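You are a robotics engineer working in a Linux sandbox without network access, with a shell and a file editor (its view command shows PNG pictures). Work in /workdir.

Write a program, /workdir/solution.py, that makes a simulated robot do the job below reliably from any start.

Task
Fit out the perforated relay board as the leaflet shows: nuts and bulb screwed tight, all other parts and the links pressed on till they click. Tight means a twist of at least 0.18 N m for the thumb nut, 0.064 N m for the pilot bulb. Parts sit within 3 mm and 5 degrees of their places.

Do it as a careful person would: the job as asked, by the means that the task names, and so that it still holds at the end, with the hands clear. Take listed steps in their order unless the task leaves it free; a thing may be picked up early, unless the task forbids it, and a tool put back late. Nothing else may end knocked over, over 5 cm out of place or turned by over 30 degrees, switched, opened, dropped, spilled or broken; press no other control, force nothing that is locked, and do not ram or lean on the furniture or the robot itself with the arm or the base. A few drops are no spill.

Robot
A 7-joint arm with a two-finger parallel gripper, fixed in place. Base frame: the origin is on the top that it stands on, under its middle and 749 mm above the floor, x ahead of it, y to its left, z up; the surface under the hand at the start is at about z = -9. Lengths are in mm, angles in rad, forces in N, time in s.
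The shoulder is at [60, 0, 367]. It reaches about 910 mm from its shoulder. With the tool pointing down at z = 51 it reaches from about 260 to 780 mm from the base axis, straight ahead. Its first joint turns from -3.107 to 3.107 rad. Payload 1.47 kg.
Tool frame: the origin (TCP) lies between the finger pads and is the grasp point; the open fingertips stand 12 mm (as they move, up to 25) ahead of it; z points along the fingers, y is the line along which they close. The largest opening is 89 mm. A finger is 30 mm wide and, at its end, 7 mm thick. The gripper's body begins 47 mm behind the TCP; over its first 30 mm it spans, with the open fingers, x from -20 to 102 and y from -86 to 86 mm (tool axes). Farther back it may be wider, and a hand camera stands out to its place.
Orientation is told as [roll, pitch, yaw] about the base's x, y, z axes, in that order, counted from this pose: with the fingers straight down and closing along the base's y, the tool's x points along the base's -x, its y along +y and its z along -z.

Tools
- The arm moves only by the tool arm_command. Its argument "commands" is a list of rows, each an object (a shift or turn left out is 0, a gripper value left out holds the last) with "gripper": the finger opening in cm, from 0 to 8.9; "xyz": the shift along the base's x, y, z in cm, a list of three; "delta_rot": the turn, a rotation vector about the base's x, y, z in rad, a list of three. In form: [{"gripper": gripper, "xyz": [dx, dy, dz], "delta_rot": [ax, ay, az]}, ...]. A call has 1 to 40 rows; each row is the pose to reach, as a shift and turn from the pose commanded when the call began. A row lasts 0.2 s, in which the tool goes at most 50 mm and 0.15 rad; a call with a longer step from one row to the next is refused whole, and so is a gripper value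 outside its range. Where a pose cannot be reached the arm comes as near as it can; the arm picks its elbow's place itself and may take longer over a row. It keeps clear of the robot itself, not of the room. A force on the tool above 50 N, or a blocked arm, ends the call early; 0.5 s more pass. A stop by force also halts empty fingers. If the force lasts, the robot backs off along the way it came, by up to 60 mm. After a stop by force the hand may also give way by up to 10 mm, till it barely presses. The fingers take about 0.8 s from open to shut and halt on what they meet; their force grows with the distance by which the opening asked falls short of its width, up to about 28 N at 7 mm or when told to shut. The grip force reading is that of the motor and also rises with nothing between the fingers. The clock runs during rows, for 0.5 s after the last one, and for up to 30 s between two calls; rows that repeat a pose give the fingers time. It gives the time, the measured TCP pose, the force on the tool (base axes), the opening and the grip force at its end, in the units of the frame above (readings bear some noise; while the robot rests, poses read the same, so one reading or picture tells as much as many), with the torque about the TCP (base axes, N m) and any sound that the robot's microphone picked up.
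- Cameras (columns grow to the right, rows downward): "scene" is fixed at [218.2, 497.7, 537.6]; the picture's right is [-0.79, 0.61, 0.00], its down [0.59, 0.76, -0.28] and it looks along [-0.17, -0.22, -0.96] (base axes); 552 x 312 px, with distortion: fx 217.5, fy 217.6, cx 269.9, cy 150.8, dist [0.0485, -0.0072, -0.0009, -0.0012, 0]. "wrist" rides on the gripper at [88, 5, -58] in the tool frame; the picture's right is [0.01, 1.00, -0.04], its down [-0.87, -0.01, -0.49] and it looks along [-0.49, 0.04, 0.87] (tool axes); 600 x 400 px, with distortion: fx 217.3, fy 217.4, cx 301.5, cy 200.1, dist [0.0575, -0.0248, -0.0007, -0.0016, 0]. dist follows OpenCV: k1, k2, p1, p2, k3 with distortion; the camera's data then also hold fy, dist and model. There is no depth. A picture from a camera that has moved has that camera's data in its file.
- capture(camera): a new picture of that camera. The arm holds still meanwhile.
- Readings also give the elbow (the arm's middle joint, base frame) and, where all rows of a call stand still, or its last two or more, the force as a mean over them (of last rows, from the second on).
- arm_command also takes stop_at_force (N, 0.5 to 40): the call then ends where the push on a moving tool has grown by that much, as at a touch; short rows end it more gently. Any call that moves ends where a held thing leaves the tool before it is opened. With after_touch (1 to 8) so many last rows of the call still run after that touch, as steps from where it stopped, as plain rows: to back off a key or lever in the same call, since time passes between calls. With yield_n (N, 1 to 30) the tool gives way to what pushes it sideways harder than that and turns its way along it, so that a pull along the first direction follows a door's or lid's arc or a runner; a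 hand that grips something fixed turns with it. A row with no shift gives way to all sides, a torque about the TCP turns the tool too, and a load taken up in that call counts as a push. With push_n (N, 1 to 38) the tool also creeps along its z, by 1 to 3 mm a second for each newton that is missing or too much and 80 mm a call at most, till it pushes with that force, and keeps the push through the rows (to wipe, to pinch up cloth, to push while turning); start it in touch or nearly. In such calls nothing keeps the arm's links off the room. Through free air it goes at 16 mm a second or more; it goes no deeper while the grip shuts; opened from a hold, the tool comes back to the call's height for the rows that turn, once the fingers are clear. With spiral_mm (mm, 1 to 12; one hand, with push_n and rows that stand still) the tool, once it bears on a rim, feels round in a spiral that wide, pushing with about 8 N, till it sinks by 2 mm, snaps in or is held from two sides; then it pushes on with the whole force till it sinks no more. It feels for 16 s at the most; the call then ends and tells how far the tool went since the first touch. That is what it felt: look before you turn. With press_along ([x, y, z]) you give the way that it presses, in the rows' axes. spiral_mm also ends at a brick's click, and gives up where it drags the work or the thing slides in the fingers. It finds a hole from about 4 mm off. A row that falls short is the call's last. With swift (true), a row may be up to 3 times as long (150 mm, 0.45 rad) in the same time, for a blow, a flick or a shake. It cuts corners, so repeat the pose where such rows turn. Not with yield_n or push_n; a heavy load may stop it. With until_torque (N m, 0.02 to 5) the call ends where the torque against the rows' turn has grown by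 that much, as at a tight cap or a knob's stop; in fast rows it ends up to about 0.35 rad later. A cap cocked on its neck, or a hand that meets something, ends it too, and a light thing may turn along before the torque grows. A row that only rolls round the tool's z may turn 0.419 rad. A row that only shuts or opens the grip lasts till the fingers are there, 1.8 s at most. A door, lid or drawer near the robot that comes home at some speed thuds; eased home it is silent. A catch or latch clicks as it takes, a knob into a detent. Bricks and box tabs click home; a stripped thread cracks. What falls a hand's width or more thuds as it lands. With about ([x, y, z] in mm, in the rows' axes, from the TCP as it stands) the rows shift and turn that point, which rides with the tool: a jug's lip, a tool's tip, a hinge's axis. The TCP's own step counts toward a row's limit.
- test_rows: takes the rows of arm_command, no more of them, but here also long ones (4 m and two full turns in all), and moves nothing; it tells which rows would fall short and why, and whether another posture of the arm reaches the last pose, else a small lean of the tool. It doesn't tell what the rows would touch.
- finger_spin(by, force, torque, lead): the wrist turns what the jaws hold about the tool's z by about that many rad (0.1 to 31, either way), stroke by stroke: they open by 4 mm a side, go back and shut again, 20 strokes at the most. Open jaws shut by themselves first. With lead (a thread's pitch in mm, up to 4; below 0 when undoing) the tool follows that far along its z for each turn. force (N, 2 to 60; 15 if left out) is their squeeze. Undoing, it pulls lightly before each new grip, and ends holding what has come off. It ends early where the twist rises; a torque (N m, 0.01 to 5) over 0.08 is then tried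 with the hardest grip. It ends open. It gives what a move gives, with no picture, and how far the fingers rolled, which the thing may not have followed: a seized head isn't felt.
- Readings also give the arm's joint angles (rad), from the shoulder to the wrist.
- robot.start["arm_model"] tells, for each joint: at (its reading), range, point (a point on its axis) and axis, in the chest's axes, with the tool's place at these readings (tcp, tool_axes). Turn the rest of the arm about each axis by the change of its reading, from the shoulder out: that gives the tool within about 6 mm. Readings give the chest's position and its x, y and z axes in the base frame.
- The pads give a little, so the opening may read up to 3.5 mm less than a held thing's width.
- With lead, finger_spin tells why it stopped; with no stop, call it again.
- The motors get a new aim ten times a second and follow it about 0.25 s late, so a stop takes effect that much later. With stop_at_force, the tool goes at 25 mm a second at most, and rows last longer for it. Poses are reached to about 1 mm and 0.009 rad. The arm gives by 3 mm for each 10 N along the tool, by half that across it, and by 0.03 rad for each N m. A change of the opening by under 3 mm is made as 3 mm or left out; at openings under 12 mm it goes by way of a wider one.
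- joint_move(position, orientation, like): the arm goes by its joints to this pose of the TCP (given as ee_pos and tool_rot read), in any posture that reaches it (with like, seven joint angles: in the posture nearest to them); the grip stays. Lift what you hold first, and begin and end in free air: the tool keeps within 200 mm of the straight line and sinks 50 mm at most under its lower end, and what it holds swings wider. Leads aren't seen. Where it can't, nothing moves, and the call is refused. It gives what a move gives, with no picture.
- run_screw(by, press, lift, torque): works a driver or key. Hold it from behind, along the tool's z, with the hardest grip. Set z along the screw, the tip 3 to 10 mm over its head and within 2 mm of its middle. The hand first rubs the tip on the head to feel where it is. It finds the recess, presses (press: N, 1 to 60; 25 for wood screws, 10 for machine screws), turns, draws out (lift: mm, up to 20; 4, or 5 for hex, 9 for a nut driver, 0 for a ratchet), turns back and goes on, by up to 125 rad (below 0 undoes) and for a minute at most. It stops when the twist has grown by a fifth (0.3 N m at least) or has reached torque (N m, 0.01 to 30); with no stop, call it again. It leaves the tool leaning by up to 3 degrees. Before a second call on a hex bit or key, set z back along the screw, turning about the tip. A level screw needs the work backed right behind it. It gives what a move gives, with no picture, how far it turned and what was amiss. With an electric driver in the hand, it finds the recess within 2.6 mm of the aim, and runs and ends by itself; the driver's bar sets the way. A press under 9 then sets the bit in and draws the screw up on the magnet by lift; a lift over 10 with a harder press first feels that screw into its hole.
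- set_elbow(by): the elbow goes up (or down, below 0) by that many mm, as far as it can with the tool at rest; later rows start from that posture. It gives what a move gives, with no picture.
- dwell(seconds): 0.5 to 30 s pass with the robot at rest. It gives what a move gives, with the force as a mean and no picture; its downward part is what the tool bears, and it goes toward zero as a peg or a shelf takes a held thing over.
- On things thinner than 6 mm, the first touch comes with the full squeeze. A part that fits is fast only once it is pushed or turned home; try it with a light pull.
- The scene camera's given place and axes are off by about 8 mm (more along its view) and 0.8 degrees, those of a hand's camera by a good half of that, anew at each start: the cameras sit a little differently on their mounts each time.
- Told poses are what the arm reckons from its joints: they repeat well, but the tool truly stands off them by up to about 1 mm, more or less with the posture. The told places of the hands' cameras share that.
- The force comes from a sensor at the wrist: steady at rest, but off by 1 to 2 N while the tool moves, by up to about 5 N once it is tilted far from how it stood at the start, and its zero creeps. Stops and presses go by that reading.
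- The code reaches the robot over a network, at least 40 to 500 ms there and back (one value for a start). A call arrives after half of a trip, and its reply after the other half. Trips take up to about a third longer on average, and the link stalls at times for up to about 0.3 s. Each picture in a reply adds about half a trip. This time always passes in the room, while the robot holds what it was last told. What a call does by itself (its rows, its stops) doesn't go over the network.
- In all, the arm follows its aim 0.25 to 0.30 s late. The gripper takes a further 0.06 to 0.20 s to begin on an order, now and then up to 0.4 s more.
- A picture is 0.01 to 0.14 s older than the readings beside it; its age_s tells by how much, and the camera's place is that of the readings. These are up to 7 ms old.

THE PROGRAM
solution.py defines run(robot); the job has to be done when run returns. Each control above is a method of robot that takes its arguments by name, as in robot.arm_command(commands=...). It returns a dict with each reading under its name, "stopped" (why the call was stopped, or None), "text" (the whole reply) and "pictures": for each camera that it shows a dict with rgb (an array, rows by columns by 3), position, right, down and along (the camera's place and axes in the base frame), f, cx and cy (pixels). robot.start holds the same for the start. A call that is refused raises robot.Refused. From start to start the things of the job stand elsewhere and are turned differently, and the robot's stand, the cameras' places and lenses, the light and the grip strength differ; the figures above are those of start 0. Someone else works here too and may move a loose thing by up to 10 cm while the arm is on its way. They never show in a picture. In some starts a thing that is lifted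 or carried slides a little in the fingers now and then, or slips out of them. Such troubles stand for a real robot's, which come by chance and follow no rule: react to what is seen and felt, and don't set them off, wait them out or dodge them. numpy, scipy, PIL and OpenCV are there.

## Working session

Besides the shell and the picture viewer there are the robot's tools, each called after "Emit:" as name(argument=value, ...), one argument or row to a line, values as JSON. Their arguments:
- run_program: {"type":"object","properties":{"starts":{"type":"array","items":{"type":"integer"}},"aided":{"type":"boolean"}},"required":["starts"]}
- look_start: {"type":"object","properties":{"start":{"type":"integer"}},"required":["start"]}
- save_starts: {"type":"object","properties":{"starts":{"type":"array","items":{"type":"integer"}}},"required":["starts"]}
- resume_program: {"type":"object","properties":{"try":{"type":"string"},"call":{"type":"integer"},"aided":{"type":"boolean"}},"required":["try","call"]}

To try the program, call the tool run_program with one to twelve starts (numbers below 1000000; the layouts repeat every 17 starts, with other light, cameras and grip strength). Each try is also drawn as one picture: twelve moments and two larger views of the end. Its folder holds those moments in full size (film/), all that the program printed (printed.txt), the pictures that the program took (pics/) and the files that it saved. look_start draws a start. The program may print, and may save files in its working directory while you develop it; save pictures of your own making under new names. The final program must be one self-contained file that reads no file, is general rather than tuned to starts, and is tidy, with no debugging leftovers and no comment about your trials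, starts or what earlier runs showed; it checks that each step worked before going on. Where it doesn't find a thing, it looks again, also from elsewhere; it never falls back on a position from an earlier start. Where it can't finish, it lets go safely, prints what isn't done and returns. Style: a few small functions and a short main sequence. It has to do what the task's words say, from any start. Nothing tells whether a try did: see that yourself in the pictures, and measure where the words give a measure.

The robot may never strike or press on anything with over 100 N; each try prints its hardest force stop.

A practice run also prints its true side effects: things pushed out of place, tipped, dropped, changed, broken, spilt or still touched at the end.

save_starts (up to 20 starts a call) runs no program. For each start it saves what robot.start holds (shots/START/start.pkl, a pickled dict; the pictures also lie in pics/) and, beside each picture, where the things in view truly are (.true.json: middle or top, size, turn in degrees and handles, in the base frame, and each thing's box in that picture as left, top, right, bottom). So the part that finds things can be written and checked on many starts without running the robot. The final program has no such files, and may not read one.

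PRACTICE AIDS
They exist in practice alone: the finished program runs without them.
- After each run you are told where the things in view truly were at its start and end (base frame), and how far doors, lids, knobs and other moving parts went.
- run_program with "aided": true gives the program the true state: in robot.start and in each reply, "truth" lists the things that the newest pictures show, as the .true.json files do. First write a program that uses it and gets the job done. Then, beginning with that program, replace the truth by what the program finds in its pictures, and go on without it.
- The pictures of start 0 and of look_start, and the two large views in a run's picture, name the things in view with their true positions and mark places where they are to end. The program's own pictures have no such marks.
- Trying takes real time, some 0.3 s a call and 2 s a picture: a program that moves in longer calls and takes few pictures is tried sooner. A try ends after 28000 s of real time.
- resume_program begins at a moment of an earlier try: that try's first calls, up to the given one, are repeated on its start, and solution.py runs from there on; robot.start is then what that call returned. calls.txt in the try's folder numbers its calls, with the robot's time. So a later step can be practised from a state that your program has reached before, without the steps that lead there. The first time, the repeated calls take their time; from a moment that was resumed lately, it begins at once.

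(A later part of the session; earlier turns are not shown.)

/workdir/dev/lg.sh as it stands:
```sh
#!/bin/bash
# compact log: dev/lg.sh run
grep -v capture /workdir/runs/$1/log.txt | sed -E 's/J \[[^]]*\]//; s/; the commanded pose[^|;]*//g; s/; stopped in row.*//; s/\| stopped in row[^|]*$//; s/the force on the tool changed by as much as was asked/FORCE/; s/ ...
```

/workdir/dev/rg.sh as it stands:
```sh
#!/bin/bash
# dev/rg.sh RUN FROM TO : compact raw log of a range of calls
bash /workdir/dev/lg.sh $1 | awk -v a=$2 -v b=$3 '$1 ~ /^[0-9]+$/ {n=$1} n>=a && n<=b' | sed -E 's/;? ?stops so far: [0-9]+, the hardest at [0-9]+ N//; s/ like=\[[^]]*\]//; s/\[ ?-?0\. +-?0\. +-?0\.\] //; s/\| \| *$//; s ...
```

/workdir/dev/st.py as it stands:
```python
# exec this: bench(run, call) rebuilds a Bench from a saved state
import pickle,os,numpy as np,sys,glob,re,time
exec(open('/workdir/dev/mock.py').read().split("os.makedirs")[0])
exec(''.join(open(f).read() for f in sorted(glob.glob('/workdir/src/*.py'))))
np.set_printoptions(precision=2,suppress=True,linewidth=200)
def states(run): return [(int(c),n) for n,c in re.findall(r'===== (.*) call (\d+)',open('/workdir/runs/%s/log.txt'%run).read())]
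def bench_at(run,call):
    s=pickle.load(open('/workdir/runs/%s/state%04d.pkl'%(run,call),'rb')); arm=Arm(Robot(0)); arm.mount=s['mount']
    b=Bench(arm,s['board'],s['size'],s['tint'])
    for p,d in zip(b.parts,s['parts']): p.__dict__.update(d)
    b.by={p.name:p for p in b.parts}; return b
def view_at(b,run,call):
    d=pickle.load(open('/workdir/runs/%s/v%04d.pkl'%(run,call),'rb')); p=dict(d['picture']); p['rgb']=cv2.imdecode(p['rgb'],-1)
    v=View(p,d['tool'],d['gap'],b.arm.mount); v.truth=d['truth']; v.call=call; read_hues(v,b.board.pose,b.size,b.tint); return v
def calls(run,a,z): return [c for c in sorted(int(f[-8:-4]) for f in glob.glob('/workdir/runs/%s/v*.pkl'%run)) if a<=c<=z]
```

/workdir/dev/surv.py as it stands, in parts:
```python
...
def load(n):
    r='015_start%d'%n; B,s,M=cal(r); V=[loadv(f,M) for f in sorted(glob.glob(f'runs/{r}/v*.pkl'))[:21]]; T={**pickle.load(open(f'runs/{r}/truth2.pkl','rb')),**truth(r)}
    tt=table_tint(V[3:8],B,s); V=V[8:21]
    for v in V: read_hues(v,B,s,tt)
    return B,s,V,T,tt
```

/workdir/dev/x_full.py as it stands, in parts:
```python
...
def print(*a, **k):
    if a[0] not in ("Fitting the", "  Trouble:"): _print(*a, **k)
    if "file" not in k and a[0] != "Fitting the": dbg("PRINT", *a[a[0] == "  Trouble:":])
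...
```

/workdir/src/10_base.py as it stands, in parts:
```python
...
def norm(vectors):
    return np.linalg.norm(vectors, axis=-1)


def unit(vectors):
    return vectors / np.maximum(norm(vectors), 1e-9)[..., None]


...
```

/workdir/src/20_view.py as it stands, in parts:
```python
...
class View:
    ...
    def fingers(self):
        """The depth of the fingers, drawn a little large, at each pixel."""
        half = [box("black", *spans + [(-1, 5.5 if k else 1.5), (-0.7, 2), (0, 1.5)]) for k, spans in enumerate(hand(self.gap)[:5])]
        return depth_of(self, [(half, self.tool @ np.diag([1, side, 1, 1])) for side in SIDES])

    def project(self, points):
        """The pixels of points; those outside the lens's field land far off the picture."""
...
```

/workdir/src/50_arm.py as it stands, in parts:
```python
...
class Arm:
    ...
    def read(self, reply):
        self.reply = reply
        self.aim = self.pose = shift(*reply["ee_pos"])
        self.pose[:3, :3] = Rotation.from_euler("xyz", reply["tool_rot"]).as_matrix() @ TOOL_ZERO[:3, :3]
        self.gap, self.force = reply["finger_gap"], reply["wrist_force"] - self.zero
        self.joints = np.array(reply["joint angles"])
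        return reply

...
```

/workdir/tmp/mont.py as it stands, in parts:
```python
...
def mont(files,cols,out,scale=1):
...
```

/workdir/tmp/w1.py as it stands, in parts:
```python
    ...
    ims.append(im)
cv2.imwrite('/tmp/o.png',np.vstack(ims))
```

```bash
cd /workdir && bash dev/rg.sh 023_start86 890 900 | cut -c1-170;  bash dev/rg.sh 023_start89 755 759 | cut -c1-170; bash dev/rg.sh 023_start85 124 131 | cut -c1-170
```

```text
890 joint_m [125.72 273.89 108.49] [-0.06 -0.1 -0.52] -> [126.2 274.3 108.6] [-0.064 -0.096 -0.518] F [-0.9 -1.3 -0.7] [0.19 -0.12 0.03] g 27.2 27.0 
891 joint_m [135.86 260.08 166.32] [-0.12 -0.05 -0.23] -> [135.5 260.2 166.3] [-0.121 -0.045 -0.236] F [-0.6 -1.6 -0.9] [0.22 -0.09 0.03] g 27.2 27.8 
892 joint_m [145.46 248.64 166.8 ] [-0.14 0.02 0.05] -> [145.6 248.3 166.6] [-0.143 0.019 0.044] F [-0.8 -1.3 -0.8] [0.16 -0.11 0.03] g 27.2 28.4 
893 joint_m [154.71 239.1 166.8 ] [-0.13 0.1 0.32] -> [154.6 239.0 166.5] [-0.129 0.099 0.322] F [-1.0 -0.9 -0.6] [0.13 -0.15 0.02] g 27.2 28.0 
894 joint_m [163.63 230.87 166.8 ] [-0.08 0.17 0.61] -> [163.9 230.8 167.0] [-0.082 0.166 0.6] F [-1.1 -1.2 -0.8] [0.16 -0.16 0.01] g 27.2 28.2 
895 joint_m [172.07 223.28 163.37] [-0. 0.21 0.89] -> [172.7 223.3 163.4] [0.002 0.211 0.897] F [-1.2 -1.7 -0.6] [0.25 -0.17 0.0] g 27.2 27.9 
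896 n3 [ 0. 0. -82.3] saf=10 -> [172.1 223.4 136.4] [0.0 0.215 0.897] F [-1.2 -1.8 -0.1] [0.21 -0.1 0.0] g 27.2 28.2 | row 1: FORCE
 # PRINT the arm did not get there (row 1: FORCE
897 n1 [ 0. 0. -0.] g0.0 -> [172.3 223.5 136.5] [0.0 0.215 0.897] F [-1.4 -1.9 -0.4] [0.21 -0.11 0.02] g 27.2 27.9 
 # SETDOWN
898 n2 [ 0. 0. 27.5] -> [172.3 223.2 164.0] [0.0 0.209 0.897] F [-1.0 -1.5 -0.8] [0.21 -0.13 0.01] g 27.2 28.3 
899 joint_m [167.68 228.79 167.74] [-0.1 0.17 0.6 ] -> [167.4 229.1 167.9] [-0.099 0.166 0.599] F [-0.9 -1.3 -0.5] [0.2 -0.13 0.01] g 27.2 27.5 
900 joint_m [162.06 236.24 168.72] [-0.15 0.08 0.32] -> [161.8 236.8 168.5] [-0.154 0.077 0.316] F [-0.6 -1.5 -1.1] [0.22 -0.08 0.02] g 27.2 27.5 
755 n2 [0. 0. 0.] g3.95 saf=10 -> [187.5 357.3 76.4] [0.002 0.211 2.902] F [0.2 0.6 0.5] [-0.07 0.02 -0.02] g 39.7 0.0 
 # shows fuse base True q0.53 d0.4 (0.1 -0.5 -1.0 -0.4 0.0)
757 n3 [ 0. 0. -22.] -> [187.2 356.8 54.5] [0.002 0.211 2.902] F [0.1 0.7 0.2] [-0.1 -0.01 -0.03] g 39.7 0.0 
758 n11 [ 0. 0. -26.7] saf=5 -> [187.6 357.4 32.2] [0.002 0.211 2.902] F [0.2 0.3 0.7] [-0.07 0.03 -0.01] g 40.0 0.2 | row 10: FORCE
759 n4 [ 0. 0. 22.8] -> [187.4 357.5 54.5] [0.002 0.211 2.902] F [-0.2 0.5 0.3] [-0.07 -0.05 -0.03] g 39.7 0.0 
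 # PRINT something is in the fingers' way
 # ===== fuse base call 759
125 n2 [ 3.6 -1.8 39.7] -> [263.8 -103.5 95.0] [-0.003 0.002 0.81] F [0.3 0.4 -0.5] [-0.05 0.04 -0.01] g 41.3 0.1 
126 joint_m [193.02 -79.49 94.43] [ 0. -0.31 2.47] -> [193.2 -79.6 94.8] [0.005 -0.314 2.473] F [0.2 0.2 -0.5] [0.0 0.04 0.02] g 41.3 0.0 
127 n2 [ -0. 0. -26.6] g3.5 saf=10 -> [193.7 -80.0 68.0] [-0.004 -0.316 2.477] F [0.2 0.0 -0.3] [0.01 0.03 0.01] g 35.1 0.1 
 # shows left nut True q0.25 d0.4 (-13.2 -52.9 0.8 0.0 0.0)
129 n3 [ 0. 0. -22.] -> [193.9 -80.0 45.7] [-0.004 -0.316 2.475] F [0.0 0.0 -0.5] [0.01 0.02 0.01] g 35.1 0.0 
130 n9 [ 0. 0. -19.6] saf=5 -> [193.5 -79.6 26.3] [-0.004 -0.316 2.475] F [0.1 0.1 -0.2] [0.01 0.01 0.02] g 35.1 0.0 
131 n1 [ 0. -0. -0.] g0.0 -> [193.4 -79.6 26.3] [-0.004 -0.316 2.475] F [0.1 0.1 -0.2] [0.01 0.01 0.02] g 0.0 21.1 
 # PRINT it is not in the fingers as it should be
```

```bash
cd /workdir && cat tmp/mont.py; ls runs/023_start86/film; python3 - <<'E'
exec(open('/workdir/dev/st.py').read())
for run,a,z in (('023_start86',865,915),('023_start89',743,760),('023_start85',114,150)):
    print(run,[(c,np.round(pickle.load(open('/workdir/runs/%s/v%04d.pkl'%(run,c),'rb'))['picture']['position']).astype(int).tolist()) for c in calls(run,a,z)])
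E
```

```text
import cv2,sys,numpy as np
def mont(files,cols,out,scale=1):
    ims=[cv2.imread(f) if isinstance(f,str) else f for f in files]
    if scale!=1: ims=[cv2.resize(i,None,fx=scale,fy=scale,interpolation=cv2.INTER_CUBIC if scale>1 else cv2.INTER_AREA) for i in ims]
    h=max(i.shape[0] for i in ims);w=max(i.shape[1] for i in ims)
    rows=(len(ims)+cols-1)//cols
    M=np.zeros((rows*h,cols*w,3),np.uint8)
    for k,i in enumerate(ims):
        if i.ndim==2: i=np.dstack([i]*3)
        M[k//cols*h:k//cols*h+i.shape[0],k%cols*w:k%cols*w+i.shape[1]]=i
    cv2.imwrite(out,M)
if __name__=='__main__':
    mont(sys.argv[4:],int(sys.argv[2]),sys.argv[1],float(sys.argv[3]))
00_0s.png
01_55s.png
02_102s.png
03_204s.png
04_442s.png
05_774s.png
06_1059s.png
07_1371s.png
08_1688s.png
09_2078s.png
10_2556s.png
11_3088s.png
023_start86 [(865, [347, 144, 242]), (867, [134, 300, 227]), (869, [39, 435, 214]), (871, [96, 428, 127]), (873, [16, 482, 142]), (875, [-50, 413, 127]), (878, [66, 474, 158])]
023_start89 [(743, [322, -97, 236]), (745, [274, 207, 208]), (747, [198, 353, 211]), (749, [251, 325, 139]), (751, [198, 394, 139]), (753, [122, 358, 140]), (756, [256, 348, 153])]
023_start85 [(114, [274, 221, 131]), (118, [324, -133, 205]), (120, [270, -38, 118]), (122, [341, -164, 118]), (124, [199, -167, 117]), (128, [278, -144, 100]), (135, [308, -167, 205]), (137, [343, -89, 205]), (139, [356, -35, 205]), (141, [258, -220, 205]), (143, [246, -234, 206]), (145, [91, -235, 118]), (147, [203, -292, 118]), (149, [213, -150, 118])]
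```

View /workdir/runs/023_start86/film.png

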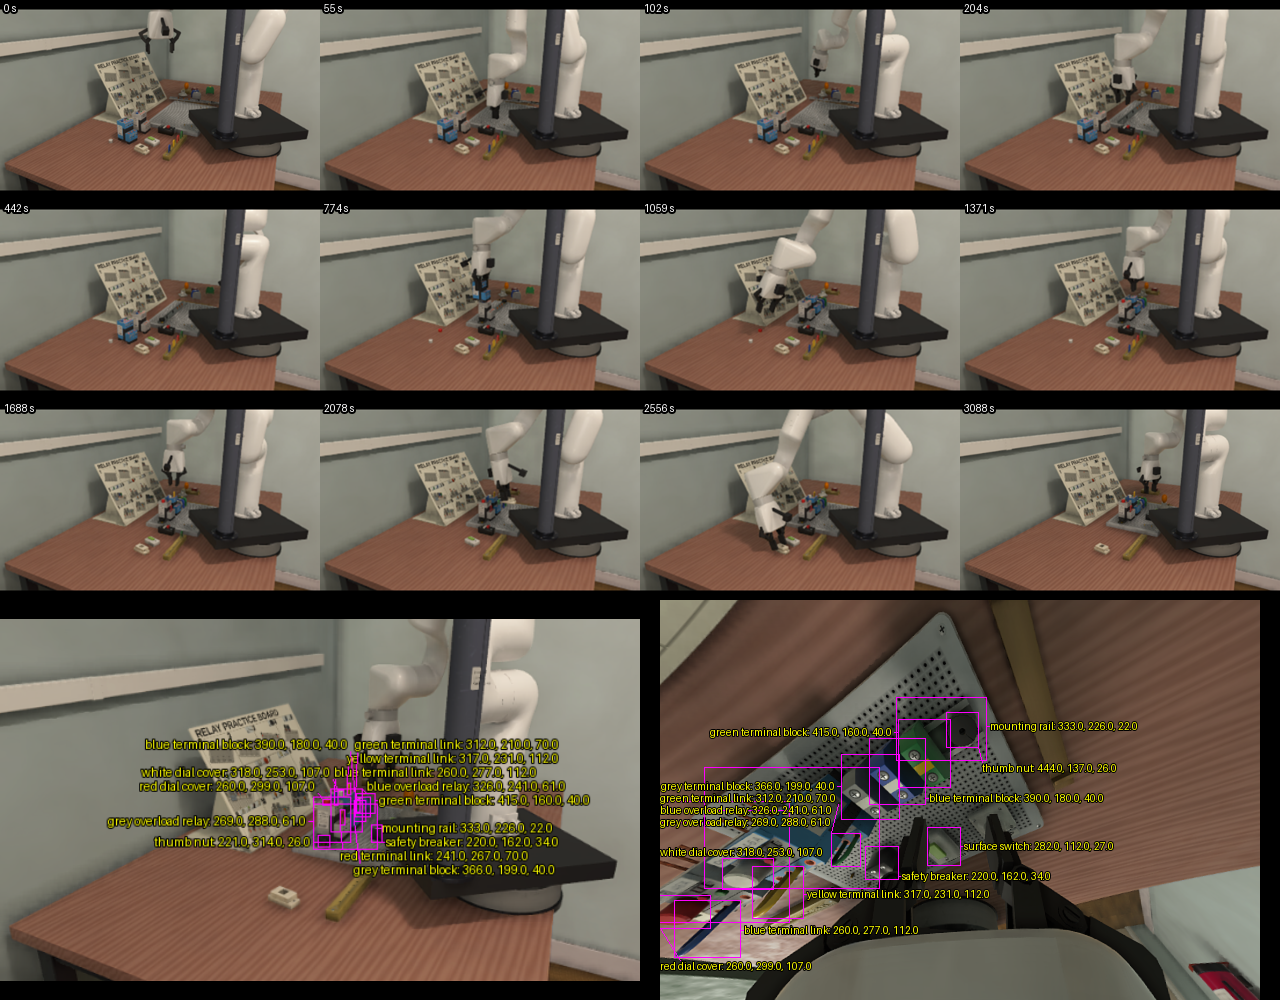

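```bash
cd /workdir && cat > tmp/w10.py <<'E'
exec(open('/workdir/dev/st.py').read()); sys.path.insert(0,'/workdir'); from tmp.mont import mont
ims=[]; C=np.array([140,218,105.])
for run in ('023_start86','023_start85'):
    b=bench_at(run,states(run)[0][0]); cand=[]
    for c in calls(run,0,2000):
        d=pickle.load(open('/workdir/runs/%s/v%04d.pkl'%(run,c),'rb')); p=d['picture']; r=C-p['position']
        if unit(r)@p['along']>.72: cand.append((norm(r),c,unit(r)))
    seen=[]
    for dist,c,u in sorted(cand,key=lambda x:x[0]):
        if any(u@s>.9 for s in seen) or len(seen)>=3: continue
        v=view_at(b,run,c); uv=v.project(C).astype(int)
        if not(30<uv[0]<570 and 30<uv[1]<370) or np.isfinite(v.fingers[uv[1],uv[0]]): continue
        seen.append(u); h=int(45*v.focal[0]/dist)+8; k=200/h
        im=cv2.warpAffine((255*(v.rgb[...,::-1]/255)**.5).astype(np.uint8),np.array([[k,0,200-k*uv[0]],[0,k,200-k*uv[1]]]),(400,400),flags=cv2.INTER_CUBIC)
        for z,col in ((116,(0,0,255)),(105,(0,255,0)),(62,(255,0,0))):
            for q in ((140,218,z),(120,218,z),(100,218,z),(140,198,z),(140,178,z)): cv2.circle(im,tuple(((v.project(np.array(q,float))-uv)*k+200).astype(int)),2,col,-1)
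        cv2.putText(im,str(v.pose[:3,3].round()),(5,15),0,.5,(0,255,255)); ims.append(im)
mont(ims,3,'/tmp/o.png')
E
python3 tmp/w10.py
```

```text
(no output)
```

View /tmp/o.png

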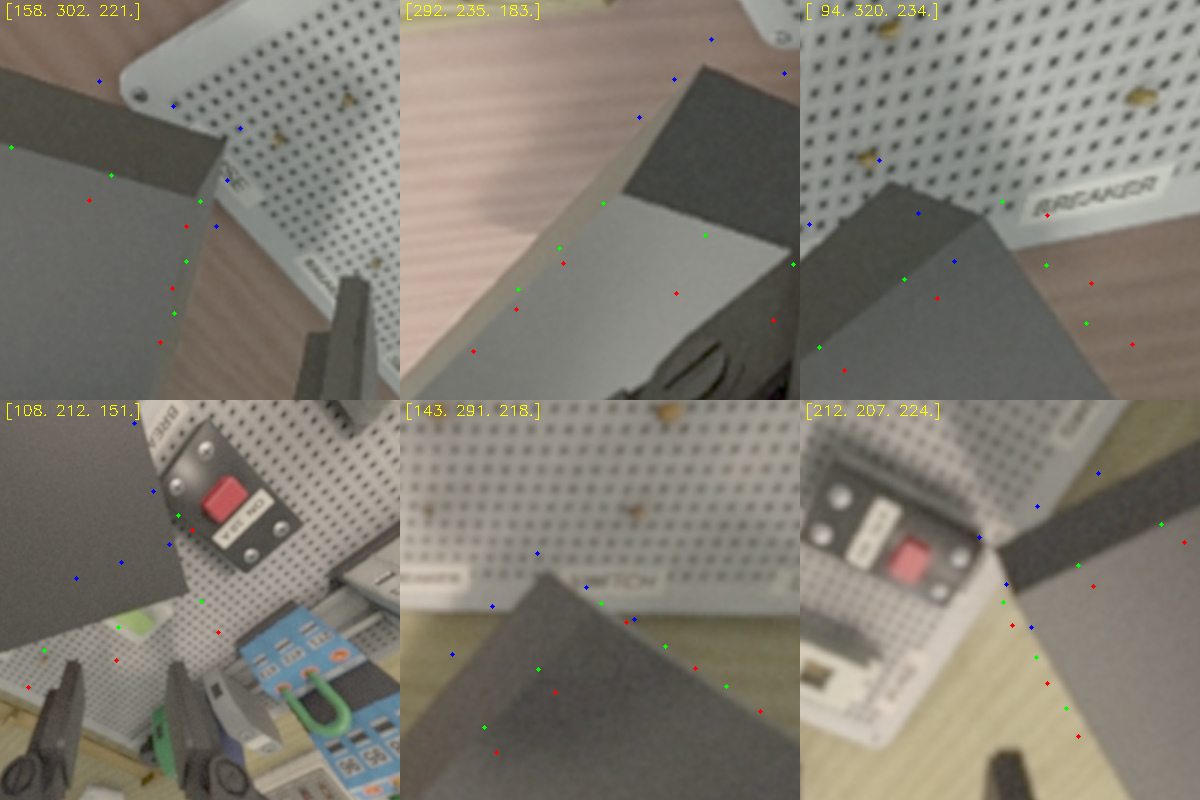

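```bash
cd /workdir && cat > dev/j.sh <<'E'
#!/bin/bash
# dev/j.sh : filter for log lines -> call, time, pos, force, gap, joints, stop
grep -v '^--' | sed -E 's/^([0-9]+) [0-9]+ ([0-9.]+) ([a-z]{3})[a-z_]* .*-> (\[[^]]*\]) \[[^]]*\] F (\[[^]]*\]) \[[^]]*\] g ([0-9.]+) [0-9.]+ J (\[[^]]*\]) \| ?(.{0,40}).*/\1 \2 \3 \4 F\5 g\6 J\7 \8/; s/stopped in //; s/the force on the.*/FORCE/' | cut -c1-${1:-150}
E
grep -h -B2 "PRINT the arm did not" runs/023_start86/log.txt | grep -v '#' | bash dev/j.sh | head -8; for r in 023_start89 022_start68 022_start76 022_start78; do echo $r; grep -h -B3 "PRINT something is in" runs/$r/log.txt | grep -v '#' | bash dev/j.sh | awk 'NR%3' | head -4; done
```

```text
895 1832.0 joi [172.7 223.3 163.4] F[-1.2 -1.7 -0.6] g27.2 J[1.1 -0.3 0.0 2.8 0.1 0.8 -3.0]  | 
896 1834.3 arm [172.1 223.4 136.4] F[-1.2 -1.8 -0.1] g27.2 J[1.1 -0.2 0.0 2.8 0.1 0.7 -3.0] row 1: FORCE
955 1954.8 joi [172.2 223.5 163.6] F[-1.2 -1.2 -0.5] g27.2 J[1.1 -0.3 0.0 2.8 0.1 0.8 -3.0]  | 
956 1957.0 arm [172.0 223.4 137.3] F[-0.9 -1.5 -0.9] g27.6 J[1.1 -0.2 0.0 2.8 0.1 0.7 -3.0] row 1: FORCE
1015 2078.4 joi [172.2 222.7 163.5] F[-0.8 -1.7 -0.7] g27.2 J[1.1 -0.3 0.0 2.8 0.1 0.8 -3.0]  | 
1016 2080.7 arm [172.3 223.2 137.6] F[-1.3 -1.7 -0.9] g27.6 J[1.1 -0.2 0.0 2.8 0.1 0.7 -3.0] row 1: FORCE
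1075 2201.6 joi [172.1 223.8 163.6] F[-1.2 -1.0 -0.9] g27.2 J[1.1 -0.3 0.0 2.8 0.1 0.8 -3.0]  | 
1076 2203.9 arm [172.2 223.6 136.9] F[-1.0 -1.4 -0.8] g27.2 J[1.1 -0.2 0.0 2.8 0.1 0.7 -3.0] row 1: FORCE
023_start89
757 1633.0 arm [187.2 356.8 54.5] F[0.1 0.7 0.2] g39.7 J[1.5 0.4 -0.2 2.5 -0.5 0.3 2.0]  | mean force: [0.14, 0.79, 0.01]
758 1635.8 arm [187.6 357.4 32.2] F[0.2 0.3 0.7] g40.0 J[1.5 0.5 -0.2 2.5 -0.6 0.2 2.1] row 10: FORCE
782 1701.0 arm [193.4 354.9 54.3] F[-0.1 0.6 0.6] g39.7 J[0.9 0.4 0.2 2.5 0.4 0.3 -2.1]  | mean force: [0.05, 0.77, 0.37]
783 1703.8 arm [193.6 356.2 31.1] F[0.3 0.8 0.8] g39.7 J[0.9 0.5 0.2 2.5 0.4 0.2 -2.1] row 10: FORCE
022_start68
2366 5925.7 arm [18.8 515.9 40.7] F[-1.3 -1.6 -2.3] g26.0 J[1.1 0.9 0.4 1.8 0.5 0.9 -2.4]  | mean force: [-1.19, -1.52, -2.5] ; st
2367 5928.1 arm [19.5 517.6 28.1] F[-0.8 -1.8 -1.6] g26.0 J[1.1 0.9 0.4 1.7 0.5 0.9 -2.4] row 8: FORCE
2410 6016.4 arm [23.3 510.0 44.8] F[-1.2 -2.0 -2.2] g26.0 J[1.0 0.9 0.4 1.8 0.7 0.9 -2.7]  | mean force: [-1.14, -1.68, -2.42] ; s
2411 6018.8 arm [24.7 511.2 28.6] F[-1.2 -1.7 -2.4] g26.0 J[1.0 1.0 0.4 1.8 0.7 0.9 -2.7] row 8: FORCE
022_start76
2048 4569.0 arm [339.4 -304.7 69.8] F[-0.3 -0.5 0.0] g42.3 J[-0.4 0.7 -0.2 1.9 -0.4 1.2 2.3]  | mean force: [-0.31, -0.41, -0.47]
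2049 4572.2 arm [339.5 -304.9 38.3] F[-0.6 -0.4 1.0] g42.3 J[-0.4 0.8 -0.2 1.9 -0.4 1.1 2.3] row 13: FORCE
2097 4701.2 arm [334.3 -311.2 70.5] F[-0.4 -1.2 -0.3] g42.3 J[-0.6 0.6 -0.2 2.0 -0.3 1.0 -0.9]  | mean force: [-0.32, -1.27, -0.63]
2098 4704.6 arm [335.3 -312.6 38.5] F[-0.8 -0.3 1.3] g42.0 J[-0.6 0.7 -0.1 2.0 -0.3 1.0 -0.9] row 13: FORCE
022_start78
426 1255.8 arm [449.5 -67.4 78.6] F[-1.0 -0.1 0.0] g78.8 J[0.3 0.4 -0.3 2.4 -0.7 0.5 2.3]  | mean force: [-1.09, 0.03, -0.22]
427 1258.8 arm [449.7 -66.1 54.3] F[-1.3 0.3 0.0] g78.8 J[0.3 0.5 -0.3 2.4 -0.7 0.4 2.4] row 11: FORCE
468 1380.1 arm [449.1 -66.7 78.0] F[-1.3 0.1 0.2] g78.8 J[0.2 0.4 -0.3 2.4 -0.7 0.5 2.3]  | mean force: [-1.09, 0.07, -0.18]
469 1383.1 arm [450.9 -66.3 54.3] F[-1.1 0.3 0.3] g78.8 J[0.2 0.5 -0.3 2.4 -0.7 0.5 2.4] row 10: FORCE
```

```bash
cd /workdir && wc -l src/*.py
```

```text
   91 src/10_base.py
  218 src/15_parts.py
   92 src/20_view.py
   62 src/30_fit.py
   75 src/35_light.py
   62 src/37_find.py
  300 src/50_arm.py
  103 src/55_board.py
  212 src/60_bench.py
   72 src/70_plan.py
  229 src/80_work.py
 1516 total
```

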